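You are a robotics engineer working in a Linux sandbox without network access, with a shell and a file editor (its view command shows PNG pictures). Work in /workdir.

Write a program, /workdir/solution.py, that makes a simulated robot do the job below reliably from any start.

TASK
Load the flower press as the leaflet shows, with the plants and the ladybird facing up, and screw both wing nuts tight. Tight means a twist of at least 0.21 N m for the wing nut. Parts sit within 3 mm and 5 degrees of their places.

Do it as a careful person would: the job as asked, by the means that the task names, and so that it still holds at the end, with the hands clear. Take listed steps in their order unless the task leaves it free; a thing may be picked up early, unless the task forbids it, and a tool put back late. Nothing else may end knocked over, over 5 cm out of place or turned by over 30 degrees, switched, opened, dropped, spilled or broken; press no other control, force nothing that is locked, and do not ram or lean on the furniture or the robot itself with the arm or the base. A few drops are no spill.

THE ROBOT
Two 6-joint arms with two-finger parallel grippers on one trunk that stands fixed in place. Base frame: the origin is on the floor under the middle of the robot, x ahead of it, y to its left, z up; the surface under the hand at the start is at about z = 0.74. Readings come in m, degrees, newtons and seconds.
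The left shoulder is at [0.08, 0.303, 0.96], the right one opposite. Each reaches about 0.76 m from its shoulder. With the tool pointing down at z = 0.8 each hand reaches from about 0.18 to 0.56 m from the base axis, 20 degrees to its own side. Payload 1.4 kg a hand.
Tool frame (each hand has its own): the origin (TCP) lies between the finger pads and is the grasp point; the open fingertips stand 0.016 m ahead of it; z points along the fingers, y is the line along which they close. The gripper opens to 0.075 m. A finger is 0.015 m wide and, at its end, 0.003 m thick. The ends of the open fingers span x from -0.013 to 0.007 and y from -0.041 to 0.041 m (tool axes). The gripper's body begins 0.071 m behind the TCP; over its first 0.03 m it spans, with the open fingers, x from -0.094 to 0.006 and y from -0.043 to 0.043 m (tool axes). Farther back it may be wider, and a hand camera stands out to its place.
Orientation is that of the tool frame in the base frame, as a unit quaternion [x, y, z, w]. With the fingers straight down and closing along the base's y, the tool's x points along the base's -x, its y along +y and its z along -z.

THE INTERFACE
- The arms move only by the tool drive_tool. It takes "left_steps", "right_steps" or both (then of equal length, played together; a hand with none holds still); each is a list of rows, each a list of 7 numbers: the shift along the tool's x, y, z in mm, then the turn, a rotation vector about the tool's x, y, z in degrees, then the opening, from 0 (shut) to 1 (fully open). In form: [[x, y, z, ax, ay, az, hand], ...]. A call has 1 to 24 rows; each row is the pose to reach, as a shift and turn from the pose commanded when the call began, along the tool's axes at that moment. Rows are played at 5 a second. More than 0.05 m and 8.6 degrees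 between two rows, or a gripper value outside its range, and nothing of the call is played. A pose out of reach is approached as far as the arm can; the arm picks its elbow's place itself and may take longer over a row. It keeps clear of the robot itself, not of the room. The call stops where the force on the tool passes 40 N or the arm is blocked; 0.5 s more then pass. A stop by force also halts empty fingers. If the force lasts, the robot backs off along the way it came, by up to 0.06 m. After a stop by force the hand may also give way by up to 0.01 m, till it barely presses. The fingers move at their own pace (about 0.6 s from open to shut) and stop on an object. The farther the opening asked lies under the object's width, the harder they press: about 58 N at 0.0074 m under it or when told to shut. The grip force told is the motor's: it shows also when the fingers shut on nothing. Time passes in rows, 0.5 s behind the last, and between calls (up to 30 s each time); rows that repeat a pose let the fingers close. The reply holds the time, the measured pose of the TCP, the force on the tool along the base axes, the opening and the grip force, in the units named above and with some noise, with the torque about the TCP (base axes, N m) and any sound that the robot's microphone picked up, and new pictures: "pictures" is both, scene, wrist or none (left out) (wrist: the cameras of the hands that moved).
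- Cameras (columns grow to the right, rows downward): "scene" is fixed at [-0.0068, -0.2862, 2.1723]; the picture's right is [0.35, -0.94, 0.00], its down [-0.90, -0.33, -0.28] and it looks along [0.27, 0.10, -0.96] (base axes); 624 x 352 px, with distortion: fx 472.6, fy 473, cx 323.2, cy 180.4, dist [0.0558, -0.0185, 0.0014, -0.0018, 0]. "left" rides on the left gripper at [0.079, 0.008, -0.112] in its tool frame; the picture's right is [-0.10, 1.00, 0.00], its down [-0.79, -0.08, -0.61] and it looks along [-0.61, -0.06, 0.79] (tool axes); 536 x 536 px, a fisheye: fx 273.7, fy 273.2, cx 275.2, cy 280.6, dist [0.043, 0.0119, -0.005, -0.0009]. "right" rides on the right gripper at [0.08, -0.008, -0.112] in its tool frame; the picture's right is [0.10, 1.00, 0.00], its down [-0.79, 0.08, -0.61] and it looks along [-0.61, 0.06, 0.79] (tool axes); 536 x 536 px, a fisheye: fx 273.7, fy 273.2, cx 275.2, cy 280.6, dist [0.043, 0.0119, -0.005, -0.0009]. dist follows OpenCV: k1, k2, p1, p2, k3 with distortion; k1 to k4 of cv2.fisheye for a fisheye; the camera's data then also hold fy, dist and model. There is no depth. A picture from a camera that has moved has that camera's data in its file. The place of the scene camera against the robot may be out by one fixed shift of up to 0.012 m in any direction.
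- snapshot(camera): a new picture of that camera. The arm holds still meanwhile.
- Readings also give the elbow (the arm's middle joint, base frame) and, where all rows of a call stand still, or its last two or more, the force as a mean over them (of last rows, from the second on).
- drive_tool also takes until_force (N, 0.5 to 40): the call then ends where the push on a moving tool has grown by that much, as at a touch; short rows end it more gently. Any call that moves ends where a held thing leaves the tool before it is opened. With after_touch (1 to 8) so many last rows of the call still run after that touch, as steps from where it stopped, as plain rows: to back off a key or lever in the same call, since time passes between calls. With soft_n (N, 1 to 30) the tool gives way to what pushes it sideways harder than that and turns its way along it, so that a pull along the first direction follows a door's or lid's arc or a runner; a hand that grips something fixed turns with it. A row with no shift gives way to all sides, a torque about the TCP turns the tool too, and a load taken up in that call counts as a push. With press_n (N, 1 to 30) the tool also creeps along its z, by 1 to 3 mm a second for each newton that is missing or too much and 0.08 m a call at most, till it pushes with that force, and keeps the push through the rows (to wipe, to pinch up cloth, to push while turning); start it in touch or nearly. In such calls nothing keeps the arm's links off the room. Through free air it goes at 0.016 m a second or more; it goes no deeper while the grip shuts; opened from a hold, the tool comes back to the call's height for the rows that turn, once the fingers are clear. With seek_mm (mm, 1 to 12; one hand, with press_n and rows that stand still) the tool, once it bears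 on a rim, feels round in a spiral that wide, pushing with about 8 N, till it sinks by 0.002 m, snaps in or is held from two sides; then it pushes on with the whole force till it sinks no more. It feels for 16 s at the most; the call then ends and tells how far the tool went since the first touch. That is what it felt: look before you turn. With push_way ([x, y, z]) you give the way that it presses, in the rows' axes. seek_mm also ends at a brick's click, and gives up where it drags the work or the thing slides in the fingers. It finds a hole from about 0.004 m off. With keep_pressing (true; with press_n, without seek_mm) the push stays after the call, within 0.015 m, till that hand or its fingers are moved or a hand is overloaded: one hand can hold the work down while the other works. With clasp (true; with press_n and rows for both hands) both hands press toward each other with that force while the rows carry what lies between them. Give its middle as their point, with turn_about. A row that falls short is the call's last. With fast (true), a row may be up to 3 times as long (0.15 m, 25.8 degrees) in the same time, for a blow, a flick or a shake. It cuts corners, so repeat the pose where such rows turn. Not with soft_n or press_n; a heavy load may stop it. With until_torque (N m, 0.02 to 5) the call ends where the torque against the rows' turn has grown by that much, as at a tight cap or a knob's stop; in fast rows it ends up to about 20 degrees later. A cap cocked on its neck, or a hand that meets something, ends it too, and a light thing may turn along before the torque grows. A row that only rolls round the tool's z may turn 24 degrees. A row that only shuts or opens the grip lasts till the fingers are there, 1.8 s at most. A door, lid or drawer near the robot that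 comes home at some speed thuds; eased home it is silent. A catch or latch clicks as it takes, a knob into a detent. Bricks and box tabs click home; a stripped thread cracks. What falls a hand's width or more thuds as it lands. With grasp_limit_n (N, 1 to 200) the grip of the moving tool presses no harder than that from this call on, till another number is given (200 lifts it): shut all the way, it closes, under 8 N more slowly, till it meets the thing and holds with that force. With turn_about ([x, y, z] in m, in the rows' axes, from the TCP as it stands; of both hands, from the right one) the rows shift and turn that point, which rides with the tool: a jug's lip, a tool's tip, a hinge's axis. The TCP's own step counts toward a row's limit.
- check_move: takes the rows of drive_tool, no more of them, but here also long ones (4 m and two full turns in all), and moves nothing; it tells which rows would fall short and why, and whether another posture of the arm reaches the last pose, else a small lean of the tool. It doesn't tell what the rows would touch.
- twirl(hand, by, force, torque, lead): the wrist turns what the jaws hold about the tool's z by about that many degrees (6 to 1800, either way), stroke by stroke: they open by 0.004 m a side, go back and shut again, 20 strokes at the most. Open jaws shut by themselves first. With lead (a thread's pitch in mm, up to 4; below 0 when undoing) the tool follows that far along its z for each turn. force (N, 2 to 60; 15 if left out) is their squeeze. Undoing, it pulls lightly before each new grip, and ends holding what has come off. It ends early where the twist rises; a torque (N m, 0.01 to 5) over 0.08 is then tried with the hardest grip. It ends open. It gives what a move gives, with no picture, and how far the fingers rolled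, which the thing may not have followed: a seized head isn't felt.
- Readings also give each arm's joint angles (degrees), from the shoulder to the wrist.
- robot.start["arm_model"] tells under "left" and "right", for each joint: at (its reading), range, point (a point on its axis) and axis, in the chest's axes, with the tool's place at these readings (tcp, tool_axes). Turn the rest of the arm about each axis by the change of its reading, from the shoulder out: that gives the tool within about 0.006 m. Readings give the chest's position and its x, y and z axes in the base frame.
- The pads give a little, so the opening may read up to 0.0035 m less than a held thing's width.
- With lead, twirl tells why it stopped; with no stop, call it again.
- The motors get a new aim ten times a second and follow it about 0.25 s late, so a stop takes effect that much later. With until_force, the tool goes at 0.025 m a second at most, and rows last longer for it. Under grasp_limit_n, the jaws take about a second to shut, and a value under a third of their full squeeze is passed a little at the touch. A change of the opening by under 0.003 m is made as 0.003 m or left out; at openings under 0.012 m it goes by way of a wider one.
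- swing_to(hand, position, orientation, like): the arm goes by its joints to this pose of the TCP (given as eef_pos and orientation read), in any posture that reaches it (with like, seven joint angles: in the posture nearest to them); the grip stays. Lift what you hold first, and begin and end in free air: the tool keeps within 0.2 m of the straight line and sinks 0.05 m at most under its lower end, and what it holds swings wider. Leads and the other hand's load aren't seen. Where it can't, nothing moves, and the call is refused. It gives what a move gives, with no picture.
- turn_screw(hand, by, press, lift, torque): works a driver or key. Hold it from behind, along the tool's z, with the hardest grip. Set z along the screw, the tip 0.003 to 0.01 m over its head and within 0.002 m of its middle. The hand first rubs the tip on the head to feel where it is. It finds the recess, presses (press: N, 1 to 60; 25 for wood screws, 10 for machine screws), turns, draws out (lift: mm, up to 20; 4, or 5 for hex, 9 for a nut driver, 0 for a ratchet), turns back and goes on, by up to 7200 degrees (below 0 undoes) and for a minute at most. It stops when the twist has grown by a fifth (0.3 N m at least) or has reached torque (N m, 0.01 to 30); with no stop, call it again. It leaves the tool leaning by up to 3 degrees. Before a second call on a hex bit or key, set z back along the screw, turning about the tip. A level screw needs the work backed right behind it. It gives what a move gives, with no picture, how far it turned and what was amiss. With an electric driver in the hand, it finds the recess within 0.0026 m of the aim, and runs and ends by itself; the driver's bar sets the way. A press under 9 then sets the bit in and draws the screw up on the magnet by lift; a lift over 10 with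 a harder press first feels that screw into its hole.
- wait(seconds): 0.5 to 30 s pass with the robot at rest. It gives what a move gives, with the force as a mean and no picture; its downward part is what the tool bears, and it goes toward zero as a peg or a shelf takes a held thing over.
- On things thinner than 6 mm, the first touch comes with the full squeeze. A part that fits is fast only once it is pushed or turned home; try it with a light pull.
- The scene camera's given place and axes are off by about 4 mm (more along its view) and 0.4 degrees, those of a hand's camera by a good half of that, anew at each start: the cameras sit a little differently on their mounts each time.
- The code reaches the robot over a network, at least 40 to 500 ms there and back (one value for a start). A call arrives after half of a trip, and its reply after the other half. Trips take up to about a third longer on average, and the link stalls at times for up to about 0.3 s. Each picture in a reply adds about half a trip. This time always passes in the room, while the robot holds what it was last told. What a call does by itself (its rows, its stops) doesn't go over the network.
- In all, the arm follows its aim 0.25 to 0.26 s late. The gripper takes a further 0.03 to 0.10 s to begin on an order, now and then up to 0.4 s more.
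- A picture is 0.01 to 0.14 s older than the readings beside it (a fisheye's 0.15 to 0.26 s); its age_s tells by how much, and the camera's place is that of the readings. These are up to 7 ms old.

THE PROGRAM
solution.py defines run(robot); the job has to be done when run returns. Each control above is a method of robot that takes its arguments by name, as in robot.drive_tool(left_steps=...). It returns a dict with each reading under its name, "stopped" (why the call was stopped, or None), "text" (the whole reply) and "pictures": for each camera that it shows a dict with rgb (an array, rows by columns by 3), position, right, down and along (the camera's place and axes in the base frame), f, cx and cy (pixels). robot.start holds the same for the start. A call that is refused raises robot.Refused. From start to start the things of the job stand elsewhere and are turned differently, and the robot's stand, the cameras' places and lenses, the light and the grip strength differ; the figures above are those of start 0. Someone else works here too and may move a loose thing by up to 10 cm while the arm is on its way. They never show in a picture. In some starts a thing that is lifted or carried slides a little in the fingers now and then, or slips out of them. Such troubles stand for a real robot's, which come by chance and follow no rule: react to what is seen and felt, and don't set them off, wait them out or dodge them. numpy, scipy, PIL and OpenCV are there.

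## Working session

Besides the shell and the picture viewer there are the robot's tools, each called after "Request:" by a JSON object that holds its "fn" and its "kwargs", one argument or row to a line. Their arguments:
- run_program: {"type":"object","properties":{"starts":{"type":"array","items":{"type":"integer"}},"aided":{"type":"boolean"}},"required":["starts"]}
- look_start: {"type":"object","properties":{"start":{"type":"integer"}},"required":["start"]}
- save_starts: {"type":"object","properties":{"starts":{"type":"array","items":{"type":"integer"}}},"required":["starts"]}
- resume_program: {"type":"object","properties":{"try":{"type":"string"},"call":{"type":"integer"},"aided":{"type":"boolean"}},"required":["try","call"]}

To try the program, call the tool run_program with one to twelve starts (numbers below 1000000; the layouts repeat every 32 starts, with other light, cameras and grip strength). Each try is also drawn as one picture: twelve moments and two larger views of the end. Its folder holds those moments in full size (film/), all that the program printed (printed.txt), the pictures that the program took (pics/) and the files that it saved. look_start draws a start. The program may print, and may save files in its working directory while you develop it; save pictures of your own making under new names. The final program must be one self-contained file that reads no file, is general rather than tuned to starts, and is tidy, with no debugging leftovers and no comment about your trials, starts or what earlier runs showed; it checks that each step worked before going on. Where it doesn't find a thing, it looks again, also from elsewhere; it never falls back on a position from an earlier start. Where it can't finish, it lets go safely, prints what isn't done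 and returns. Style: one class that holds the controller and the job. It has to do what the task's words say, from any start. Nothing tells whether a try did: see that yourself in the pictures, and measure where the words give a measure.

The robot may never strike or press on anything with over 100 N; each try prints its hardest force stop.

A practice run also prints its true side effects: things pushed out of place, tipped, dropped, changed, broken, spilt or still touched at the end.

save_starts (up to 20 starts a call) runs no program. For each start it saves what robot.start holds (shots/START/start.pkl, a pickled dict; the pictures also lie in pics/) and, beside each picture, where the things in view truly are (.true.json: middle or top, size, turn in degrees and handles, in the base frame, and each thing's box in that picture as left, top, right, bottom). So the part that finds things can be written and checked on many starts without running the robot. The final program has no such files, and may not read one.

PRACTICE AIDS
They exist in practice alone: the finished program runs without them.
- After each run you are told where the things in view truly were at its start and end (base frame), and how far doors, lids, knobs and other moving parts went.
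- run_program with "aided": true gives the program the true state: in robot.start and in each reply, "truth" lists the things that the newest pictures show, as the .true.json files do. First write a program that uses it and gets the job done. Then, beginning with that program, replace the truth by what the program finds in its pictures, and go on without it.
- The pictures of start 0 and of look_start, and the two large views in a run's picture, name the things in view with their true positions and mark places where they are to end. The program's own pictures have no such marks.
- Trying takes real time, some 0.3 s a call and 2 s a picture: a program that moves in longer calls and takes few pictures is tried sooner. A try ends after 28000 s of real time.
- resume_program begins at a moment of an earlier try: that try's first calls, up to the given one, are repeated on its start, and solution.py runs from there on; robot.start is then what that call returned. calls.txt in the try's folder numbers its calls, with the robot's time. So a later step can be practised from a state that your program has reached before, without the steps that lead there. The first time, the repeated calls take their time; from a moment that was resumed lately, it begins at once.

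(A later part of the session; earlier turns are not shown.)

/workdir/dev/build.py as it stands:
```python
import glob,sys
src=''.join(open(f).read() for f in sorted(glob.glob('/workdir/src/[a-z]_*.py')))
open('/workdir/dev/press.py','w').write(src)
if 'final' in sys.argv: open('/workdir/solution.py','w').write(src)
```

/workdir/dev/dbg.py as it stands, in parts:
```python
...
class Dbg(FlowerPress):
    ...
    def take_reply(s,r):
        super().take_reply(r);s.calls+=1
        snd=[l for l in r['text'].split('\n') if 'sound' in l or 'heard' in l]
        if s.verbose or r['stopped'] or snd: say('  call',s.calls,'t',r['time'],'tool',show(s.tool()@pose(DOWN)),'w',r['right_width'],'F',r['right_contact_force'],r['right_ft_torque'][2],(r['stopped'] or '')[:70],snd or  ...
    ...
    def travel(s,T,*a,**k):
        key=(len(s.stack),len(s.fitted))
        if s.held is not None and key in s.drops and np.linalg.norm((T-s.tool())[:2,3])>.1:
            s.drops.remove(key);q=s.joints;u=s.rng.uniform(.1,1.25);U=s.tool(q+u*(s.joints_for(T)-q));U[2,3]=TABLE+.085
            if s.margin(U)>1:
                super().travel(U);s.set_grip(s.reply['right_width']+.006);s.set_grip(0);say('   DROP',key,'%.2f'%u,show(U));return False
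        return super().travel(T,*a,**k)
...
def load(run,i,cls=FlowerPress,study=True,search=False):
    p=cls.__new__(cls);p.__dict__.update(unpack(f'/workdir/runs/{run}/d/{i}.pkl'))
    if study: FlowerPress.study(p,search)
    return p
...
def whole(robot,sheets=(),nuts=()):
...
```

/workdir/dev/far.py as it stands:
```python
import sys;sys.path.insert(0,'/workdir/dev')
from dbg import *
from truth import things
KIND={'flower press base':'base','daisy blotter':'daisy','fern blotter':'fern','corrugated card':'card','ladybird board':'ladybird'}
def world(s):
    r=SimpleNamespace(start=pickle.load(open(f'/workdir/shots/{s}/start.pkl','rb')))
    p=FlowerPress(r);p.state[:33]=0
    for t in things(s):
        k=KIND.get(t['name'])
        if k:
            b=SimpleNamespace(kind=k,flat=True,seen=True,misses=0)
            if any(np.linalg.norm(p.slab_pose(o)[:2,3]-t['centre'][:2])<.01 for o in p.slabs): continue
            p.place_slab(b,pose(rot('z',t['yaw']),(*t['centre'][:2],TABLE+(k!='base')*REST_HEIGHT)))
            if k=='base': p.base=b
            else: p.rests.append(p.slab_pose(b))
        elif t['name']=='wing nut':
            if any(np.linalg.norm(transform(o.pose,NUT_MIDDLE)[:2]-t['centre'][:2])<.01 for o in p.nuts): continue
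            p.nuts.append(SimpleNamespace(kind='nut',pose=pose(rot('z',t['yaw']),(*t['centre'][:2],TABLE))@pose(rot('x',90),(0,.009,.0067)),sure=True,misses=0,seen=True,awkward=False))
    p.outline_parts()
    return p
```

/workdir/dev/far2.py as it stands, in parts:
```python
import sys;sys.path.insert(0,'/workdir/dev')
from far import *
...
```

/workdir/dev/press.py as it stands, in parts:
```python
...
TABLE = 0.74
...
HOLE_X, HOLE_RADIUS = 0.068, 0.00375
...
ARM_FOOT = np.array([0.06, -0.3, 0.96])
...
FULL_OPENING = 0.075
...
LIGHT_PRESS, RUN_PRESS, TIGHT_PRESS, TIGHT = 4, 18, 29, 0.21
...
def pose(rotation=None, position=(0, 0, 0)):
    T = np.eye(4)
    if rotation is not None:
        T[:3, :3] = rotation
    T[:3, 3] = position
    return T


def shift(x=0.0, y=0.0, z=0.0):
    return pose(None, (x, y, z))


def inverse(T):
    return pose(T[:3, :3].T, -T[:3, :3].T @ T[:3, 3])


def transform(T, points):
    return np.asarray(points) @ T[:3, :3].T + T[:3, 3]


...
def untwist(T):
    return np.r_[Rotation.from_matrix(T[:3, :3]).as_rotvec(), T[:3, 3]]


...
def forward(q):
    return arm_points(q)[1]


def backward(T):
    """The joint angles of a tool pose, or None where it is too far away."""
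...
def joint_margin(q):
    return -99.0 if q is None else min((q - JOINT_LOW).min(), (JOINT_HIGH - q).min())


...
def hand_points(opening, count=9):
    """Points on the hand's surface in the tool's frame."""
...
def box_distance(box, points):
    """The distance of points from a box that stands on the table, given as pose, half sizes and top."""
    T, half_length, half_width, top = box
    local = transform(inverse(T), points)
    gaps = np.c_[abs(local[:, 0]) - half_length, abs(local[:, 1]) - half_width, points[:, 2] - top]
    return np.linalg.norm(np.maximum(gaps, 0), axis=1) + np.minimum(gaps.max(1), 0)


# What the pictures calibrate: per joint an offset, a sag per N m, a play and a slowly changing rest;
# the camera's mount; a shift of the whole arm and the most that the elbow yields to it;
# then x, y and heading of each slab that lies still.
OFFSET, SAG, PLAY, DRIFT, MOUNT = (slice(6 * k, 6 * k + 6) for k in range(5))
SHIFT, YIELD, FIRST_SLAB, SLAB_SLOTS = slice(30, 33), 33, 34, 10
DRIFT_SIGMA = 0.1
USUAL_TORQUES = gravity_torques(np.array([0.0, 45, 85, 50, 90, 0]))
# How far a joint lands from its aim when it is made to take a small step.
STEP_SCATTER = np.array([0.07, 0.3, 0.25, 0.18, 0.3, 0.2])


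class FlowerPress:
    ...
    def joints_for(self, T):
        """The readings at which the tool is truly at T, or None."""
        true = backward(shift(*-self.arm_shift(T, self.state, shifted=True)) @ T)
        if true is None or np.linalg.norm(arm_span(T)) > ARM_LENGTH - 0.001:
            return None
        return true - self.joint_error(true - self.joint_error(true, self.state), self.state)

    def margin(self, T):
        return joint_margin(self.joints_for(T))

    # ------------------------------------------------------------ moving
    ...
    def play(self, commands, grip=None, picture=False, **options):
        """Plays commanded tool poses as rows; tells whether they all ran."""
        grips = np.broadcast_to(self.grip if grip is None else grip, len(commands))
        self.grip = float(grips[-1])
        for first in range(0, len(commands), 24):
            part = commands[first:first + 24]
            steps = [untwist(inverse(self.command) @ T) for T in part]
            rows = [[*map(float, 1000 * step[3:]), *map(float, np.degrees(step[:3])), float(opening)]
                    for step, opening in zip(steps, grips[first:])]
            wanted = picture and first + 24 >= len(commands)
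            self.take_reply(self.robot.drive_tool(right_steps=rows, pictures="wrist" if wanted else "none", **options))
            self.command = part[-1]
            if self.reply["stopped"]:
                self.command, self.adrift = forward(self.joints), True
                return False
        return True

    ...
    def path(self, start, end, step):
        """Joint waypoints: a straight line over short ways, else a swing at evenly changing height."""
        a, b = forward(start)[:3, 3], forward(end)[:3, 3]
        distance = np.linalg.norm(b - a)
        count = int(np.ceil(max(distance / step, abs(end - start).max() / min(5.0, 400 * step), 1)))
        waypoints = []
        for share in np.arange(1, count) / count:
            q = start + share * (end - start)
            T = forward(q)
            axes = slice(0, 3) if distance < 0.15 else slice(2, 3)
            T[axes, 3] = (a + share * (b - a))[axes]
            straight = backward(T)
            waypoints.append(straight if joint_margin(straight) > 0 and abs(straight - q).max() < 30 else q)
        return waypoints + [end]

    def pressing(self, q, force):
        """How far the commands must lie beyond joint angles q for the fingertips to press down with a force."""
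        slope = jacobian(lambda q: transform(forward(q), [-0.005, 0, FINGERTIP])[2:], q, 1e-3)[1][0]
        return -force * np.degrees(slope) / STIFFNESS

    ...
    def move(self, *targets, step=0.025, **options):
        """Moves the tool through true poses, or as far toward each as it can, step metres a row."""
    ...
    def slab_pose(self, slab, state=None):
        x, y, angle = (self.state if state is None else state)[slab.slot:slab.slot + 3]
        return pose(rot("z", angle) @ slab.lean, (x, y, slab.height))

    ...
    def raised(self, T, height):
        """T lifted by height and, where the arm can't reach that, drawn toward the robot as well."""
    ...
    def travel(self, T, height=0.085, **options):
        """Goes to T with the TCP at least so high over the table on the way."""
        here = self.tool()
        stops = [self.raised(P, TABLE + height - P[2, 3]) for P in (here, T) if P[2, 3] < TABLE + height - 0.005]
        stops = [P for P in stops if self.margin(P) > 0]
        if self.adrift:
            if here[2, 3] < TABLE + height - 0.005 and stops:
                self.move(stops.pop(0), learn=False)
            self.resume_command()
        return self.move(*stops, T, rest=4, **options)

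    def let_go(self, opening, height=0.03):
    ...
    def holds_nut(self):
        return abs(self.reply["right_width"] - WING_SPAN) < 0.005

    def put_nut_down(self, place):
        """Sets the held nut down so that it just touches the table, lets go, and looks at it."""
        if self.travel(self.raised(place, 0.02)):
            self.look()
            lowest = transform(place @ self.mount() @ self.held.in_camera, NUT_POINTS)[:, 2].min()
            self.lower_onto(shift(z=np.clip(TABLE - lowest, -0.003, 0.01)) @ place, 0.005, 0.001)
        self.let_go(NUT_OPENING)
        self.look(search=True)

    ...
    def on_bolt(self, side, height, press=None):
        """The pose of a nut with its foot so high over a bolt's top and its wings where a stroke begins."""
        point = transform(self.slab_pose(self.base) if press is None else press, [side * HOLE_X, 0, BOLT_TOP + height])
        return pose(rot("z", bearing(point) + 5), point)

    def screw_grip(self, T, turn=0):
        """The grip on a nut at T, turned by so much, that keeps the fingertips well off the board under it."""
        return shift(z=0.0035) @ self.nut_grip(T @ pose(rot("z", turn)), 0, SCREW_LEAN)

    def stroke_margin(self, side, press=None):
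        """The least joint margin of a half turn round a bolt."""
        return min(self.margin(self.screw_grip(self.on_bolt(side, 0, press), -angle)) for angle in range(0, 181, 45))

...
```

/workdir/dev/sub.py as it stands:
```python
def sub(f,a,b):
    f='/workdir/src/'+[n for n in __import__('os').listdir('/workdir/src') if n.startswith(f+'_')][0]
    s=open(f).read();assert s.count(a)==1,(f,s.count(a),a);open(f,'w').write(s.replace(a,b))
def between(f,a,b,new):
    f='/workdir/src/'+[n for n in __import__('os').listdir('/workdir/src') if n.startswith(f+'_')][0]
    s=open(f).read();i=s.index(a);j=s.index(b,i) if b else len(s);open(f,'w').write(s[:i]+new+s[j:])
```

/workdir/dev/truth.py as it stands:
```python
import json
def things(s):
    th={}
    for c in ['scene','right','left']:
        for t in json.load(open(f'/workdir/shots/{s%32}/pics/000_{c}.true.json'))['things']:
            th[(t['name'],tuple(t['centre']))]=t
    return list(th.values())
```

```bash
cd /workdir && cat > /tmp/e3.py <<'E'
import sys;sys.path.insert(0,'/workdir/dev')
from sub import *
sub('b','''    return np.linalg.norm(np.maximum(gaps, 0), axis=1) + np.minimum(gaps.max(1), 0)

''','''    return np.linalg.norm(np.maximum(gaps, 0), axis=1) + np.minimum(gaps.max(1), 0)


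# The robot's trunk and the right arm's foot as boxes, and the corners of the open hand.
BODY = ((pose(), 0.163, 0.45, 0.865), (pose(None, ARM_FOOT), 0.045, 0.045, 1.1))
HAND_CORNERS = hand_points(FULL_OPENING, 2)


def body_gap(T):
    """How far the hand at a tool pose stays from the robot's own body."""
    return min(box_distance(box, transform(T, HAND_CORNERS)).min() for box in BODY)

''')
sub('c','''    def margin(self, T):
        return joint_margin(self.joints_for(T))
''','''    def margin(self, T, press=0.0):
        """How many degrees the joints have left at T; the robot's body counts as another end of their range."""
        q = self.joints_for(T)
        if joint_margin(q) < 0:
            return joint_margin(q)
        return min(joint_margin(q), 1000 * body_gap(forward(q + (press and self.pressing(q, press)))))
''')
sub('c','''            if self.reply["stopped"]:
                self.command, self.adrift''','''            if self.reply["stopped"] or "right hand out of reach" in self.reply["text"]:
                self.command, self.adrift''')
sub('c','''        waypoints = []
        for share in np.arange(1, count) / count:''','''        waypoints, room = [], min(0.02, body_gap(forward(start)), body_gap(forward(end)))
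        for share in np.arange(1, count) / count:''')
sub('c','''            straight = backward(T)
''','''            while body_gap(T) < room - 0.002:
                T[0, 3] += 0.002
            straight = backward(T)
''')
sub('c','''else a swing at evenly changing height."""''','''else a swing at evenly changing height, round the body."""''')
sub('g','''        return min(self.margin(self.screw_grip(self.on_bolt(side, 0, press), -angle)) for angle in range(0, 181, 45))''',
'''        T = self.on_bolt(side, 0, press)
        return min(self.margin(self.screw_grip(T, -angle), TIGHT_PRESS + 6) for angle in range(0, 181, 45))''')
E
python /tmp/e3.py && python dev/build.py && cat > dev/trunk3.py <<'E'
import sys;sys.path.insert(0,'/workdir/dev')
from far import *
o=[x for x in pickle.load(open('/workdir/runs/045_start31/probe.pkl','rb')) if 'joint' not in x[2] and 'another' not in x[2]]
y=np.array(['meet' in x[2] for x in o]);d=np.array([body_gap(x[0]) for x in o]);print(np.sort(d[y])[-8:]*1e3,np.sort(d[~y])[:8]*1e3)
p=world(3)
for y in(-.1,-.2,-.3,-.4,-.5):
    print(y,[(round(x,2),int(p.stroke_margin(1,shift(x-HOLE_X,y,TABLE)))) for x in np.arange(.28,.4,.02)])
E
python dev/trunk3.py; timeout 500 python dev/far2.py | cut -c1-60 | awk '{printf "%s %s; ",$1,$2}'
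```

```text
[-0.58  2.58  3.45  3.58  4.19  4.40  8.05  9.37] [-20.95 -15.32 -13.93 -12.53 -11.17 -11.12 -10.18 -10.13]
-0.1 [(np.float64(0.28), -20), (np.float64(0.3), -6), (np.float64(0.32), -9), (np.float64(0.34), 4), (np.float64(0.36), 21), (np.float64(0.38), 21)]
-0.2 [(np.float64(0.28), -10), (np.float64(0.3), -6), (np.float64(0.32), 1), (np.float64(0.34), 4), (np.float64(0.36), 21), (np.float64(0.38), 21)]
-0.3 [(np.float64(0.28), -7), (np.float64(0.3), -3), (np.float64(0.32), 5), (np.float64(0.34), 9), (np.float64(0.36), 18), (np.float64(0.38), 21)]
-0.4 [(np.float64(0.28), -9), (np.float64(0.3), -7), (np.float64(0.32), 1), (np.float64(0.34), 6), (np.float64(0.36), 18), (np.float64(0.38), 21)]
-0.5 [(np.float64(0.28), -13), (np.float64(0.3), 0), (np.float64(0.32), 0), (np.float64(0.34), 10), (np.float64(0.36), 21), (np.float64(0.38), 21)]
0 RTRR; 1 RTRR; 2 RRRT; 3 RRTR; 4 TRRR; 5 RRRR; 6 RTRT; 7 RRRR; 8 RRRR; 9 RRTR; 10 TRRR; 11 RRRR; 12 RRRR; 13 RTRT; 14 RRRR; 15 RRTR; 16 RTRR; 17 RRTR; 18 RRRR; 19 RRTR; 20 RTRR; 21 RRRR; 22 RRRR; 23 RRRR; 24 RRRR; 25 RRRR; 26 TRRR; 27 RRRT; 28 RRRR; 29 RRRR; 30 RRRR; 31 RRRT; 
```

```bash
cd /workdir && cat > /tmp/e4.py <<'E'
import sys;sys.path.insert(0,'/workdir/dev')
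from sub import *
sub('c','1000 * body_gap','700 * body_gap')
sub('e','''        return self.move(*stops, T, rest=4, **options)
''','''        done = self.move(*stops, T, rest=4, **options)
        if np.linalg.norm(untwist(inverse(self.command) @ forward(self.joints)) / np.repeat([0.15, 0.05], 3)) > 1:
            self.command, self.adrift = forward(self.joints), True
        return done
''')
sub('f','''        if self.travel(self.raised(place, 0.02)):
''','''        if self.travel(self.raised(place, 0.02)) or self.holds_nut() and self.travel(self.raised(place, 0.02)):
''')
E
python /tmp/e4.py && python dev/build.py && python - <<'E'
s=open('/workdir/dev/dbg.py').read()
s=s.replace("if 'sound' in l or 'heard' in l]","if 'sound' in l or 'heard' in l]+[l[55:] for l in r['text'].split('\\n') if 'out of reach' in l]")
open('/workdir/dev/dbg.py','w').write(s)
import sys;sys.path.insert(0,'/workdir/dev')
from far import *
for s in range(32):
    p=world(s);print(s,'nuts',*['%.2f'%n.pose[0,3] for n in p.nuts],'stroke',*['%.0f'%p.stroke_margin(k) for k in(-1,1)],'bx %.2f'%p.slab_pose(p.base)[0,3],end=' | ')
E
cat > solution.py <<'E'
import sys;sys.path.insert(0,'/workdir/dev')
from dbg import *
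def run(robot): whole(robot,nuts=(16,))
E
```

```text
0 nuts 0.60 0.30 stroke 22 11 bx 0.42 | 1 nuts 0.28 0.30 stroke 22 18 bx 0.49 | 2 nuts 0.44 0.61 stroke 22 22 bx 0.50 | 3 nuts 0.42 0.50 stroke 22 -1 bx 0.38 | 4 nuts 0.53 0.51 stroke -4 7 bx 0.33 | 5 nuts 0.37 0.40 stroke 17 22 bx 0.51 | 6 nuts 0.52 0.57 stroke 21 22 bx 0.46 | 7 nuts 0.37 0.44 stroke -99 22 bx 0.55 | 8 nuts 0.49 0.49 stroke 22 19 bx 0.47 | 9 nuts 0.37 0.46 stroke 22 21 bx 0.44 | 10 nuts 0.52 0.58 stroke 22 21 bx 0.39 | 11 nuts 0.33 0.42 stroke 22 22 bx 0.53 | 12 nuts 0.42 0.49 stroke 13 22 bx 0.40 | 13 nuts 0.60 0.35 stroke 22 22 bx 0.42 | 14 nuts 0.41 0.36 stroke 22 22 bx 0.47 | 15 nuts 0.33 0.61 stroke 14 22 bx 0.50 | 16 nuts 0.53 0.31 stroke 17 22 bx 0.49 | 17 nuts 0.31 0.46 stroke 21 22 bx 0.46 | 18 nuts 0.37 0.38 stroke -99 22 bx 0.57 | 19 nuts 0.39 0.67 stroke 16 22 bx 0.51 | 20 nuts 0.64 0.49 stroke 22 20 bx 0.50 | 21 nuts 0.32 0.35 stroke 16 22 bx 0.49 | 22 nuts 0.40 0.51 stroke 22 22 bx 0.41 | 23 nuts 0.36 0.34 stroke 20 22 bx 0.49 | 24 nuts 0.29 0.24 stroke 22 21 bx 0.45 | 25 nuts 0.28 0.32 stroke 21 22 bx 0.46 | 26 nuts 0.62 0.42 stroke 10 22 bx 0.42 | 27 nuts 0.34 0.46 stroke 22 -99 bx 0.58 | 28 nuts 0.32 0.39 stroke 22 21 bx 0.42 | 29 nuts 0.44 0.56 stroke 22 22 bx 0.42 | 30 nuts 0.32 0.31 stroke 22 21 bx 0.41 | 31 nuts 0.42 0.57 stroke -99 22 bx 0.57 | 
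```

Request:
{"fn": "run_program", "kwargs": {
  "starts": [216,164,163,191,221,222,218,224,225,240,236,248],
  "aided": true
}}

```text
start 216: the program ran to its end; ended at 1282 s after 511 calls; force stops 0; side effects: none; picture: runs/046_start216/film.png
truly, at the start (base frame, m): flower press base middle [0.447, -0.251, 0.762], turned -140.0 degrees; daisy blotter middle [0.399, -0.025, 0.753], turned -84.0 degrees; corrugated card middle [0.345, -0.482, 0.754], turned -58.0 degrees; fern blotter middle [0.421, -0.433, 0.753], turned -58.0 degrees; corrugated card middle [0.31, -0.035, 0.754], turned -84.0 degrees; ladybird board middle [0.489, -0.014, 0.756], turned -84.0 degrees; wing nut middle [0.287, -0.299, 0.747], turned -144.0 degrees; wing nut middle [0.244, -0.46, 0.747], turned 138.0 degrees; drying rest middle [0.383, -0.457, 0.746], turned -58.0 degrees; drying rest middle [0.399, -0.025, 0.746], turned -84.0 degrees; orange rib middle [0.378, 0.185, 0.793], turned 0.0 degrees; tail spike piece middle [0.332, 0.185, 0.768], turned 0.0 degrees; short leg frame middle [0.424, 0.185, 0.786], turned 0.0 degrees; slotted stand middle [0.378, 0.185, 0.747], turned -90.0 degrees; stubby screwdriver middle [0.233, 0.271, 0.792], turned 86.0 degrees; flower press leaflet middle [0.679, -0.245, 0.873], turned -86.0 degrees
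truly, at the end (base frame, m): flower press base middle [0.431, -0.243, 0.762], turned -139.0 degrees; daisy blotter middle [0.432, -0.243, 0.755], turned 41.0 degrees; corrugated card middle [0.431, -0.243, 0.759], turned 41.0 degrees; fern blotter middle [0.431, -0.243, 0.762], turned 41.0 degrees; corrugated card middle [0.431, -0.243, 0.766], turned -139.0 degrees; ladybird board middle [0.431, -0.243, 0.772], turned 41.0 degrees; wing nut middle [0.482, -0.198, 0.786], turned -179.0 degrees; wing nut middle [0.38, -0.287, 0.786], turned 169.0 degrees; stubby screwdriver middle [0.233, 0.271, 0.792], turned 86.0 degrees; drying rest middle [0.386, -0.455, 0.746], turned -58.0 degrees; fittings stand middle [0.233, 0.379, 0.758], turned -90.0 degrees; dinosaur stand middle [0.364, 0.42, 0.748], turned -90.0 degrees; name plate middle [0.233, 0.475, 0.762], turned -90.0 degrees; orange rib middle [0.378, 0.185, 0.793], turned 0.0 degrees; dinosaur backbone middle [0.493, 0.406, 0.792], turned -90.0 degrees; tail spike piece middle [0.332, 0.185, 0.768], turned 0.0 degrees
The press is loaded; its wing nuts bore 0.29 and 0.34 N m.
5 511 98 2024 s

start 164: the program ran to its end; ended at 1327 s after 485 calls; force stops 0; side effects: none; picture: runs/046_start164/film.png
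truly, at the start (base frame, m): flower press base middle [0.327, -0.314, 0.762], turned 72.0 degrees; daisy blotter middle [0.406, -0.033, 0.753], turned -73.0 degrees; corrugated card middle [0.406, -0.516, 0.754], turned -83.0 degrees; fern blotter middle [0.496, -0.505, 0.753], turned -83.0 degrees; corrugated card middle [0.32, -0.059, 0.754], turned -73.0 degrees; ladybird board middle [0.492, -0.007, 0.756], turned -73.0 degrees; wing nut middle [0.534, -0.22, 0.747], turned 94.0 degrees; wing nut middle [0.507, -0.347, 0.747], turned 172.0 degrees; drying rest middle [0.406, -0.033, 0.746], turned -73.0 degrees; drying rest middle [0.451, -0.51, 0.746], turned -83.0 degrees; orange rib middle [0.378, 0.185, 0.793], turned 0.0 degrees; tail spike piece middle [0.332, 0.185, 0.768], turned 0.0 degrees; short leg frame middle [0.424, 0.185, 0.786], turned 0.0 degrees; slotted stand middle [0.378, 0.185, 0.747], turned -90.0 degrees; stubby screwdriver middle [0.233, 0.271, 0.792], turned 86.0 degrees; flower press leaflet middle [0.713, -0.31, 0.873], turned -96.0 degrees
truly, at the end (base frame, m): flower press base middle [0.329, -0.313, 0.762], turned 76.0 degrees; daisy blotter middle [0.33, -0.313, 0.755], turned -105.0 degrees; corrugated card middle [0.329, -0.313, 0.759], turned -104.0 degrees; fern blotter middle [0.329, -0.313, 0.762], turned -104.0 degrees; corrugated card middle [0.329, -0.313, 0.766], turned -104.0 degrees; ladybird board middle [0.329, -0.313, 0.772], turned -104.0 degrees; wing nut middle [0.312, -0.379, 0.786], turned 139.0 degrees; wing nut middle [0.346, -0.247, 0.786], turned -178.0 degrees; stubby screwdriver middle [0.233, 0.271, 0.792], turned 86.0 degrees; fittings stand middle [0.233, 0.379, 0.758], turned -90.0 degrees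; dinosaur stand middle [0.364, 0.42, 0.748], turned -90.0 degrees; name plate middle [0.233, 0.475, 0.762], turned -90.0 degrees; orange rib middle [0.378, 0.185, 0.793], turned 0.0 degrees; dinosaur backbone middle [0.493, 0.406, 0.792], turned -90.0 degrees; tail spike piece middle [0.332, 0.185, 0.768], turned 0.0 degrees; drying rest middle [0.451, -0.51, 0.746], turned -83.0 degrees
The press is loaded; its wing nuts bore 0.36 and 0.38 N m.
5 485 87 2143 s

start 163: the program ran to its end; ended at 1462 s after 560 calls; force stops 0; side effects: none; picture: runs/046_start163/film.png
truly, at the start (base frame, m): flower press base middle [0.38, -0.314, 0.762], turned -177.0 degrees; daisy blotter middle [0.394, -0.047, 0.753], turned -102.0 degrees; corrugated card middle [0.422, -0.453, 0.754], turned -108.0 degrees; fern blotter middle [0.508, -0.481, 0.753], turned -108.0 degrees; corrugated card middle [0.306, -0.028, 0.754], turned -102.0 degrees; ladybird board middle [0.481, -0.066, 0.756], turned -102.0 degrees; wing nut middle [0.431, -0.233, 0.747], turned 138.0 degrees; wing nut middle [0.51, -0.228, 0.747], turned 115.0 degrees; drying rest middle [0.394, -0.047, 0.746], turned -102.0 degrees; orange rib middle [0.378, 0.185, 0.793], turned 0.0 degrees; tail spike piece middle [0.332, 0.185, 0.768], turned 0.0 degrees; short leg frame middle [0.424, 0.185, 0.786], turned 0.0 degrees; slotted stand middle [0.378, 0.185, 0.747], turned -90.0 degrees; stubby screwdriver middle [0.233, 0.271, 0.792], turned 86.0 degrees; drying rest middle [0.465, -0.467, 0.746], turned -108.0 degrees; fittings stand middle [0.233, 0.379, 0.758], turned -90.0 degrees
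truly, at the end (base frame, m): flower press base middle [0.383, -0.311, 0.762], turned -178.0 degrees; daisy blotter middle [0.384, -0.311, 0.755], turned -178.0 degrees; corrugated card middle [0.384, -0.311, 0.759], turned 2.0 degrees; fern blotter middle [0.384, -0.311, 0.762], turned -178.0 degrees; corrugated card middle [0.384, -0.311, 0.766], turned -178.0 degrees; ladybird board middle [0.384, -0.31, 0.772], turned -178.0 degrees; wing nut middle [0.451, -0.308, 0.786], turned 149.0 degrees; wing nut middle [0.315, -0.314, 0.786], turned 156.0 degrees; stubby screwdriver middle [0.233, 0.271, 0.792], turned 86.0 degrees; fittings stand middle [0.233, 0.379, 0.758], turned -90.0 degrees; dinosaur stand middle [0.364, 0.42, 0.748], turned -90.0 degrees; name plate middle [0.233, 0.475, 0.762], turned -90.0 degrees; orange rib middle [0.378, 0.185, 0.793], turned 0.0 degrees; dinosaur backbone middle [0.493, 0.406, 0.792], turned -90.0 degrees; drying rest middle [0.465, -0.467, 0.746], turned -108.0 degrees; tail spike piece middle [0.332, 0.185, 0.768], turned 0.0 degrees
The press is loaded; its wing nuts bore 0.31 and 0.34 N m.
5 560 97 2365 s

start 191: the program ran to its end; ended at 1882 s after 777 calls; force stops 0; side effects: none; picture: runs/046_start191/film.png
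truly, at the start (base frame, m): flower press base middle [0.574, -0.288, 0.762], turned -178.0 degrees; daisy blotter middle [0.599, -0.022, 0.753], turned -65.0 degrees; corrugated card middle [0.542, -0.523, 0.754], turned -85.0 degrees; fern blotter middle [0.632, -0.515, 0.753], turned -85.0 degrees; corrugated card middle [0.517, -0.06, 0.754], turned -65.0 degrees; ladybird board middle [0.68, 0.017, 0.756], turned -65.0 degrees; wing nut middle [0.42, -0.139, 0.747], turned 179.0 degrees; wing nut middle [0.566, -0.379, 0.747], turned -77.0 degrees; stubby screwdriver middle [0.383, 0.271, 0.792], turned 86.0 degrees; cross screw middle [0.383, 0.37, 0.752], turned 90.0 degrees; cross screw middle [0.383, 0.33, 0.752], turned 110.0 degrees; fittings stand middle [0.383, 0.379, 0.758], turned -90.0 degrees; name plate middle [0.383, 0.475, 0.762], turned -90.0 degrees; dinosaur stand middle [0.514, 0.42, 0.748], turned -90.0 degrees; tail spike piece middle [0.482, 0.185, 0.768], turned 0.0 degrees; orange rib middle [0.528, 0.185, 0.793], turned 0.0 degrees
truly, at the end (base frame, m): flower press base middle [0.554, -0.292, 0.762], turned -180.0 degrees; daisy blotter middle [0.555, -0.292, 0.755], turned 0.0 degrees; corrugated card middle [0.555, -0.293, 0.759], turned 0.0 degrees; fern blotter middle [0.555, -0.292, 0.762], turned 0.0 degrees; corrugated card middle [0.555, -0.293, 0.766], turned -180.0 degrees; ladybird board middle [0.555, -0.292, 0.772], turned 1.0 degrees; wing nut middle [0.622, -0.292, 0.786], turned 136.0 degrees; wing nut middle [0.486, -0.293, 0.786], turned 127.0 degrees; stubby screwdriver middle [0.383, 0.271, 0.792], turned 86.0 degrees; cross screw middle [0.383, 0.37, 0.752], turned 90.0 degrees; cross screw middle [0.383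, 0.33, 0.752], turned 110.0 degrees; fittings stand middle [0.383, 0.379, 0.758], turned -90.0 degrees; name plate middle [0.383, 0.475, 0.762], turned -90.0 degrees; dinosaur stand middle [0.514, 0.42, 0.748], turned -90.0 degrees; tail spike piece middle [0.482, 0.185, 0.768], turned 0.0 degrees; orange rib middle [0.528, 0.185, 0.793], turned 0.0 degrees
The press is loaded; its wing nuts bore 0.33 and 0.30 N m.
5 777 133 2998 s

start 221: the program ran to its end; ended at 1200 s after 541 calls; force stops 0; side effects: none; picture: runs/046_start221/film.png
truly, at the start (base frame, m): flower press base middle [0.422, -0.359, 0.762], turned -90.0 degrees; daisy blotter middle [0.529, -0.049, 0.753], turned -86.0 degrees; corrugated card middle [0.52, -0.463, 0.754], turned -92.0 degrees; fern blotter middle [0.61, -0.467, 0.753], turned -92.0 degrees; corrugated card middle [0.439, -0.055, 0.754], turned -86.0 degrees; ladybird board middle [0.619, -0.043, 0.756], turned -86.0 degrees; wing nut middle [0.444, -0.22, 0.747], turned 114.0 degrees; wing nut middle [0.566, -0.273, 0.747], turned 171.0 degrees; stubby screwdriver middle [0.333, 0.271, 0.792], turned 86.0 degrees; cross screw middle [0.333, 0.33, 0.752], turned 110.0 degrees; cross screw middle [0.333, 0.37, 0.752], turned 90.0 degrees; fittings stand middle [0.333, 0.379, 0.758], turned -90.0 degrees; name plate middle [0.333, 0.475, 0.762], turned -90.0 degrees; dinosaur stand middle [0.464, 0.42, 0.748], turned -90.0 degrees; tail spike piece middle [0.432, 0.185, 0.768], turned 0.0 degrees; orange rib middle [0.478, 0.185, 0.793], turned 0.0 degrees
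truly, at the end (base frame, m): flower press base middle [0.401, -0.364, 0.762], turned -93.0 degrees; daisy blotter middle [0.401, -0.364, 0.755], turned -94.0 degrees; corrugated card middle [0.401, -0.364, 0.759], turned -94.0 degrees; fern blotter middle [0.4, -0.365, 0.762], turned -94.0 degrees; corrugated card middle [0.401, -0.365, 0.766], turned -93.0 degrees; ladybird board middle [0.4, -0.365, 0.772], turned -93.0 degrees; wing nut middle [0.404, -0.296, 0.786], turned 152.0 degrees; wing nut middle [0.397, -0.432, 0.786], turned 137.0 degrees; stubby screwdriver middle [0.333, 0.271, 0.792], turned 86.0 degrees; cross screw middle [0.333, 0.33, 0.752], turned 110.0 degrees; cross screw middle [0.333, 0.37, 0.752], turned 90.0 degrees; fittings stand middle [0.333, 0.379, 0.758], turned -90.0 degrees; name plate middle [0.333, 0.475, 0.762], turned -90.0 degrees; dinosaur stand middle [0.464, 0.42, 0.748], turned -90.0 degrees; tail spike piece middle [0.432, 0.185, 0.768], turned 0.0 degrees; orange rib middle [0.478, 0.185, 0.793], turned 0.0 degrees
The press is loaded; its wing nuts bore 0.30 and 0.23 N m.
5 541 94 1901 s

start 222: the program ran to its end; ended at 1100 s after 455 calls; force stops 0; side effects: none; picture: runs/046_start222/film.png
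truly, at the start (base frame, m): flower press base middle [0.412, -0.27, 0.762], turned 102.0 degrees; daisy blotter middle [0.435, -0.032, 0.753], turned -107.0 degrees; corrugated card middle [0.46, -0.49, 0.754], turned -77.0 degrees; fern blotter middle [0.548, -0.471, 0.753], turned -77.0 degrees; corrugated card middle [0.349, -0.005, 0.754], turned -107.0 degrees; ladybird board middle [0.521, -0.059, 0.756], turned -107.0 degrees; wing nut middle [0.324, -0.594, 0.747], turned 128.0 degrees; wing nut middle [0.307, -0.168, 0.747], turned -4.0 degrees; stubby screwdriver middle [0.283, 0.271, 0.792], turned 86.0 degrees; cross screw middle [0.283, 0.33, 0.752], turned 110.0 degrees; cross screw middle [0.283, 0.37, 0.752], turned 90.0 degrees; fittings stand middle [0.283, 0.379, 0.758], turned -90.0 degrees; name plate middle [0.283, 0.475, 0.762], turned -90.0 degrees; dinosaur stand middle [0.414, 0.42, 0.748], turned -90.0 degrees; orange rib middle [0.428, 0.185, 0.793], turned 0.0 degrees; tail spike piece middle [0.382, 0.185, 0.768], turned 0.0 degrees
truly, at the end (base frame, m): flower press base middle [0.402, -0.278, 0.762], turned 95.0 degrees; daisy blotter middle [0.402, -0.277, 0.755], turned -86.0 degrees; corrugated card middle [0.402, -0.277, 0.759], turned -86.0 degrees; fern blotter middle [0.402, -0.278, 0.762], turned -86.0 degrees; corrugated card middle [0.402, -0.278, 0.766], turned -86.0 degrees; ladybird board middle [0.401, -0.277, 0.772], turned -85.0 degrees; wing nut middle [0.408, -0.345, 0.786], turned 129.0 degrees; wing nut middle [0.396, -0.21, 0.786], turned 52.0 degrees; stubby screwdriver middle [0.283, 0.271, 0.792], turned 86.0 degrees; cross screw middle [0.283, 0.33, 0.752], turned 110.0 degrees; cross screw middle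 [0.283, 0.37, 0.752], turned 90.0 degrees; fittings stand middle [0.283, 0.379, 0.758], turned -90.0 degrees; name plate middle [0.283, 0.475, 0.762], turned -90.0 degrees; dinosaur stand middle [0.414, 0.42, 0.748], turned -90.0 degrees; orange rib middle [0.428, 0.185, 0.793], turned 0.0 degrees; tail spike piece middle [0.382, 0.185, 0.768], turned 0.0 degrees
The press is loaded; its wing nuts bore 0.28 and 0.32 N m.
5 455 87 1791 s

start 218: the program ran to its end; ended at 1465 s after 651 calls; force stops 0; side effects: none; picture: runs/046_start218/film.png
truly, at the start (base frame, m): flower press base middle [0.419, -0.322, 0.762], turned -17.0 degrees; daisy blotter middle [0.446, -0.094, 0.753], turned -114.0 degrees; corrugated card middle [0.458, -0.49, 0.754], turned -112.0 degrees; fern blotter middle [0.541, -0.523, 0.753], turned -112.0 degrees; corrugated card middle [0.364, -0.058, 0.754], turned -114.0 degrees; ladybird board middle [0.529, -0.131, 0.756], turned -114.0 degrees; wing nut middle [0.625, -0.364, 0.747], turned 92.0 degrees; wing nut middle [0.414, -0.233, 0.747], turned -149.0 degrees; stubby screwdriver middle [0.283, 0.271, 0.792], turned 86.0 degrees; cross screw middle [0.283, 0.33, 0.752], turned 110.0 degrees; cross screw middle [0.283, 0.37, 0.752], turned 90.0 degrees; fittings stand middle [0.283, 0.379, 0.758], turned -90.0 degrees; name plate middle [0.283, 0.475, 0.762], turned -90.0 degrees; dinosaur stand middle [0.414, 0.42, 0.748], turned -90.0 degrees; orange rib middle [0.428, 0.185, 0.793], turned 0.0 degrees; tail spike piece middle [0.382, 0.185, 0.768], turned 0.0 degrees
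truly, at the end (base frame, m): flower press base middle [0.431, -0.316, 0.762], turned -17.0 degrees; daisy blotter middle [0.431, -0.317, 0.755], turned 163.0 degrees; corrugated card middle [0.431, -0.317, 0.759], turned 163.0 degrees; fern blotter middle [0.432, -0.316, 0.762], turned 163.0 degrees; corrugated card middle [0.432, -0.316, 0.766], turned 163.0 degrees; ladybird board middle [0.431, -0.316, 0.772], turned 163.0 degrees; wing nut middle [0.366, -0.297, 0.786], turned -101.0 degrees; wing nut middle [0.496, -0.336, 0.786], turned 135.0 degrees; stubby screwdriver middle [0.283, 0.271, 0.792], turned 86.0 degrees; cross screw middle [0.283, 0.33, 0.752], turned 110.0 degrees; cross screw middle [0.283, 0.37, 0.752], turned 90.0 degrees; fittings stand middle [0.283, 0.379, 0.758], turned -90.0 degrees; name plate middle [0.283, 0.475, 0.762], turned -90.0 degrees; dinosaur stand middle [0.414, 0.42, 0.748], turned -90.0 degrees; orange rib middle [0.428, 0.185, 0.793], turned 0.0 degrees; tail spike piece middle [0.382, 0.185, 0.768], turned 0.0 degrees
The press is loaded; its wing nuts bore 0.24 and 0.21 N m.
5 651 113 2441 s

start 224: the program ran to its end; ended at 1173 s after 479 calls; force stops 0; side effects: none; picture: runs/046_start224/film.png
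truly, at the start (base frame, m): flower press base middle [0.423, -0.284, 0.762], turned 166.0 degrees; daisy blotter middle [0.424, -0.038, 0.753], turned -100.0 degrees; corrugated card middle [0.411, -0.466, 0.754], turned -79.0 degrees; fern blotter middle [0.5, -0.449, 0.753], turned -79.0 degrees; corrugated card middle [0.335, -0.022, 0.754], turned -100.0 degrees; ladybird board middle [0.512, -0.054, 0.756], turned -100.0 degrees; wing nut middle [0.588, -0.135, 0.747], turned -91.0 degrees; wing nut middle [0.302, -0.557, 0.747], turned -14.0 degrees; stubby screwdriver middle [0.283, 0.271, 0.792], turned 86.0 degrees; cross screw middle [0.283, 0.33, 0.752], turned 110.0 degrees; cross screw middle [0.283, 0.37, 0.752], turned 90.0 degrees; fittings stand middle [0.283, 0.379, 0.758], turned -90.0 degrees; name plate middle [0.283, 0.475, 0.762], turned -90.0 degrees; dinosaur stand middle [0.414, 0.42, 0.748], turned -90.0 degrees; orange rib middle [0.428, 0.185, 0.793], turned 0.0 degrees; tail spike piece middle [0.382, 0.185, 0.768], turned 0.0 degrees
truly, at the end (base frame, m): flower press base middle [0.421, -0.271, 0.762], turned 170.0 degrees; daisy blotter middle [0.421, -0.271, 0.755], turned 170.0 degrees; corrugated card middle [0.421, -0.271, 0.759], turned -10.0 degrees; fern blotter middle [0.421, -0.271, 0.762], turned 170.0 degrees; corrugated card middle [0.421, -0.271, 0.766], turned 170.0 degrees; ladybird board middle [0.421, -0.271, 0.772], turned 170.0 degrees; wing nut middle [0.488, -0.283, 0.786], turned 85.0 degrees; wing nut middle [0.354, -0.259, 0.786], turned -180.0 degrees; stubby screwdriver middle [0.283, 0.271, 0.792], turned 86.0 degrees; cross screw middle [0.283, 0.33, 0.752], turned 110.0 degrees; cross screw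 middle [0.283, 0.37, 0.752], turned 90.0 degrees; fittings stand middle [0.283, 0.379, 0.758], turned -90.0 degrees; name plate middle [0.283, 0.475, 0.762], turned -90.0 degrees; dinosaur stand middle [0.414, 0.42, 0.748], turned -90.0 degrees; orange rib middle [0.428, 0.185, 0.793], turned 0.0 degrees; tail spike piece middle [0.382, 0.185, 0.768], turned 0.0 degrees
The press is loaded; its wing nuts bore 0.34 and 0.24 N m.
5 479 91 1980 s

start 225: the program ran to its end; ended at 1470 s after 590 calls; force stops 0; side effects: none; picture: runs/046_start225/film.png
truly, at the start (base frame, m): flower press base middle [0.491, -0.281, 0.762], turned 7.0 degrees; daisy blotter middle [0.457, -0.022, 0.753], turned -82.0 degrees; corrugated card middle [0.394, -0.514, 0.754], turned -94.0 degrees; fern blotter middle [0.484, -0.519, 0.753], turned -94.0 degrees; corrugated card middle [0.367, -0.034, 0.754], turned -82.0 degrees; ladybird board middle [0.546, -0.009, 0.756], turned -82.0 degrees; wing nut middle [0.285, -0.207, 0.747], turned 81.0 degrees; wing nut middle [0.3, -0.582, 0.747], turned -177.0 degrees; drying rest middle [0.439, -0.516, 0.746], turned -94.0 degrees; orange rib middle [0.378, 0.185, 0.793], turned 0.0 degrees; drying rest middle [0.457, -0.022, 0.746], turned -82.0 degrees; tail spike piece middle [0.332, 0.185, 0.768], turned 0.0 degrees; short leg frame middle [0.424, 0.185, 0.786], turned 0.0 degrees; slotted stand middle [0.378, 0.185, 0.747], turned -90.0 degrees; stubby screwdriver middle [0.233, 0.271, 0.792], turned 86.0 degrees; fittings stand middle [0.233, 0.379, 0.758], turned -90.0 degrees
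truly, at the end (base frame, m): flower press base middle [0.475, -0.277, 0.762], turned 8.0 degrees; daisy blotter middle [0.475, -0.277, 0.755], turned -172.0 degrees; corrugated card middle [0.475, -0.277, 0.759], turned 8.0 degrees; fern blotter middle [0.475, -0.277, 0.762], turned -172.0 degrees; corrugated card middle [0.474, -0.277, 0.766], turned -172.0 degrees; ladybird board middle [0.474, -0.277, 0.772], turned -172.0 degrees; wing nut middle [0.407, -0.287, 0.786], turned 167.0 degrees; wing nut middle [0.542, -0.268, 0.786], turned 162.0 degrees; stubby screwdriver middle [0.233, 0.271, 0.792], turned 86.0 degrees; fittings stand middle [0.233, 0.379, 0.758], turned -90.0 degrees; dinosaur stand middle [0.364, 0.42, 0.748], turned -90.0 degrees; name plate middle [0.233, 0.475, 0.762], turned -90.0 degrees; orange rib middle [0.378, 0.185, 0.793], turned 0.0 degrees; dinosaur backbone middle [0.493, 0.406, 0.792], turned -90.0 degrees; tail spike piece middle [0.332, 0.185, 0.768], turned 0.0 degrees; short leg frame middle [0.424, 0.185, 0.786], turned 0.0 degrees
The press is loaded; its wing nuts bore 0.23 and 0.25 N m.
5 590 114 2348 s

start 240: the program ran to its end; ended at 1247 s after 555 calls; force stops 0; side effects: none; picture: runs/046_start240/film.png
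truly, at the start (base frame, m): flower press base middle [0.492, -0.293, 0.762], turned 177.0 degrees; daisy blotter middle [0.375, -0.056, 0.753], turned -89.0 degrees; corrugated card middle [0.383, -0.47, 0.754], turned -90.0 degrees; fern blotter middle [0.473, -0.47, 0.753], turned -90.0 degrees; corrugated card middle [0.285, -0.057, 0.754], turned -89.0 degrees; ladybird board middle [0.465, -0.054, 0.756], turned -89.0 degrees; wing nut middle [0.524, -0.183, 0.747], turned -126.0 degrees; wing nut middle [0.318, -0.345, 0.747], turned 99.0 degrees; stubby screwdriver middle [0.233, 0.271, 0.792], turned 86.0 degrees; cross screw middle [0.233, 0.33, 0.752], turned 110.0 degrees; cross screw middle [0.233, 0.37, 0.752], turned 90.0 degrees; fittings stand middle [0.233, 0.379, 0.758], turned -90.0 degrees; dinosaur stand middle [0.364, 0.42, 0.748], turned -90.0 degrees; orange rib middle [0.378, 0.185, 0.793], turned 0.0 degrees; name plate middle [0.233, 0.475, 0.762], turned -90.0 degrees; dinosaur backbone middle [0.493, 0.406, 0.792], turned -90.0 degrees
truly, at the end (base frame, m): flower press base middle [0.487, -0.297, 0.762], turned 174.0 degrees; daisy blotter middle [0.487, -0.297, 0.755], turned 173.0 degrees; corrugated card middle [0.488, -0.297, 0.759], turned -6.0 degrees; fern blotter middle [0.488, -0.297, 0.762], turned 173.0 degrees; corrugated card middle [0.487, -0.297, 0.766], turned 174.0 degrees; ladybird board middle [0.487, -0.297, 0.772], turned 174.0 degrees; wing nut middle [0.42, -0.289, 0.786], turned 168.0 degrees; wing nut middle [0.555, -0.304, 0.786], turned 167.0 degrees; stubby screwdriver middle [0.233, 0.271, 0.792], turned 86.0 degrees; cross screw middle [0.233, 0.33, 0.752], turned 110.0 degrees; cross screw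 middle [0.233, 0.37, 0.752], turned 90.0 degrees; fittings stand middle [0.233, 0.379, 0.758], turned -90.0 degrees; dinosaur stand middle [0.364, 0.42, 0.748], turned -90.0 degrees; orange rib middle [0.378, 0.185, 0.793], turned 0.0 degrees; name plate middle [0.233, 0.475, 0.762], turned -90.0 degrees; dinosaur backbone middle [0.493, 0.406, 0.792], turned -90.0 degrees
The press is loaded; its wing nuts bore 0.32 and 0.29 N m.
5 555 104 1916 s

start 236: the program ran to its end; ended at 1270 s after 503 calls; force stops 0; side effects: none; picture: runs/046_start236/film.png
truly, at the start (base frame, m): flower press base middle [0.397, -0.433, 0.762], turned -57.0 degrees; daisy blotter middle [0.528, -0.078, 0.753], turned -98.0 degrees; corrugated card middle [0.52, -0.459, 0.754], turned -85.0 degrees; fern blotter middle [0.609, -0.452, 0.753], turned -85.0 degrees; corrugated card middle [0.439, -0.066, 0.754], turned -98.0 degrees; ladybird board middle [0.617, -0.09, 0.756], turned -98.0 degrees; wing nut middle [0.42, -0.24, 0.747], turned 21.0 degrees; wing nut middle [0.496, -0.313, 0.747], turned 72.0 degrees; stubby screwdriver middle [0.333, 0.271, 0.792], turned 86.0 degrees; cross screw middle [0.333, 0.33, 0.752], turned 110.0 degrees; cross screw middle [0.333, 0.37, 0.752], turned 90.0 degrees; fittings stand middle [0.333, 0.379, 0.758], turned -90.0 degrees; name plate middle [0.333, 0.475, 0.762], turned -90.0 degrees; dinosaur stand middle [0.464, 0.42, 0.748], turned -90.0 degrees; tail spike piece middle [0.432, 0.185, 0.768], turned 0.0 degrees; orange rib middle [0.478, 0.185, 0.793], turned 0.0 degrees
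truly, at the end (base frame, m): flower press base middle [0.393, -0.415, 0.762], turned -45.0 degrees; daisy blotter middle [0.393, -0.414, 0.755], turned 135.0 degrees; corrugated card middle [0.393, -0.414, 0.759], turned -45.0 degrees; fern blotter middle [0.393, -0.414, 0.762], turned 135.0 degrees; corrugated card middle [0.393, -0.414, 0.766], turned 135.0 degrees; ladybird board middle [0.393, -0.415, 0.772], turned 135.0 degrees; wing nut middle [0.345, -0.367, 0.786], turned 147.0 degrees; wing nut middle [0.442, -0.462, 0.786], turned 84.0 degrees; stubby screwdriver middle [0.333, 0.271, 0.792], turned 86.0 degrees; cross screw middle [0.333, 0.33, 0.752], turned 110.0 degrees; cross screw middle [0.333, 0.37, 0.752], turned 90.0 degrees; fittings stand middle [0.333, 0.379, 0.758], turned -90.0 degrees; name plate middle [0.333, 0.475, 0.762], turned -90.0 degrees; dinosaur stand middle [0.464, 0.42, 0.748], turned -90.0 degrees; tail spike piece middle [0.432, 0.185, 0.768], turned 0.0 degrees; orange rib middle [0.478, 0.185, 0.793], turned 0.0 degrees
The press is loaded; its wing nuts bore 0.23 and 0.25 N m.
5 503 94 2094 s

start 248: the program ran to its end; ended at 1140 s after 507 calls; force stops 0; side effects: none; picture: runs/046_start248/film.png
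truly, at the start (base frame, m): flower press base middle [0.447, -0.251, 0.762], turned -140.0 degrees; daisy blotter middle [0.399, -0.025, 0.753], turned -84.0 degrees; corrugated card middle [0.345, -0.482, 0.754], turned -58.0 degrees; fern blotter middle [0.421, -0.433, 0.753], turned -58.0 degrees; corrugated card middle [0.31, -0.035, 0.754], turned -84.0 degrees; ladybird board middle [0.489, -0.014, 0.756], turned -84.0 degrees; wing nut middle [0.287, -0.299, 0.747], turned -144.0 degrees; wing nut middle [0.244, -0.46, 0.747], turned 138.0 degrees; drying rest middle [0.399, -0.025, 0.746], turned -84.0 degrees; orange rib middle [0.378, 0.185, 0.793], turned 0.0 degrees; tail spike piece middle [0.332, 0.185, 0.768], turned 0.0 degrees; short leg frame middle [0.424, 0.185, 0.786], turned 0.0 degrees; slotted stand middle [0.378, 0.185, 0.747], turned -90.0 degrees; stubby screwdriver middle [0.233, 0.271, 0.792], turned 86.0 degrees; drying rest middle [0.383, -0.457, 0.746], turned -58.0 degrees; fittings stand middle [0.233, 0.379, 0.758], turned -90.0 degrees
truly, at the end (base frame, m): flower press base middle [0.436, -0.249, 0.762], turned -135.0 degrees; daisy blotter middle [0.436, -0.248, 0.755], turned 46.0 degrees; corrugated card middle [0.437, -0.248, 0.759], turned 46.0 degrees; fern blotter middle [0.437, -0.248, 0.762], turned 46.0 degrees; corrugated card middle [0.436, -0.248, 0.766], turned -135.0 degrees; ladybird board middle [0.436, -0.248, 0.772], turned 46.0 degrees; wing nut middle [0.484, -0.2, 0.786], turned 172.0 degrees; wing nut middle [0.388, -0.297, 0.786], turned 168.0 degrees; stubby screwdriver middle [0.233, 0.271, 0.792], turned 86.0 degrees; drying rest middle [0.383, -0.457, 0.746], turned -58.0 degrees; fittings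 stand middle [0.233, 0.379, 0.758], turned -90.0 degrees; dinosaur stand middle [0.364, 0.42, 0.748], turned -90.0 degrees; name plate middle [0.233, 0.475, 0.762], turned -90.0 degrees; orange rib middle [0.378, 0.185, 0.793], turned 0.0 degrees; dinosaur backbone middle [0.493, 0.406, 0.792], turned -90.0 degrees; tail spike piece middle [0.332, 0.185, 0.768], turned 0.0 degrees
The press is loaded; its wing nuts bore 0.30 and 0.33 N m.
5 507 95 1881 s
```

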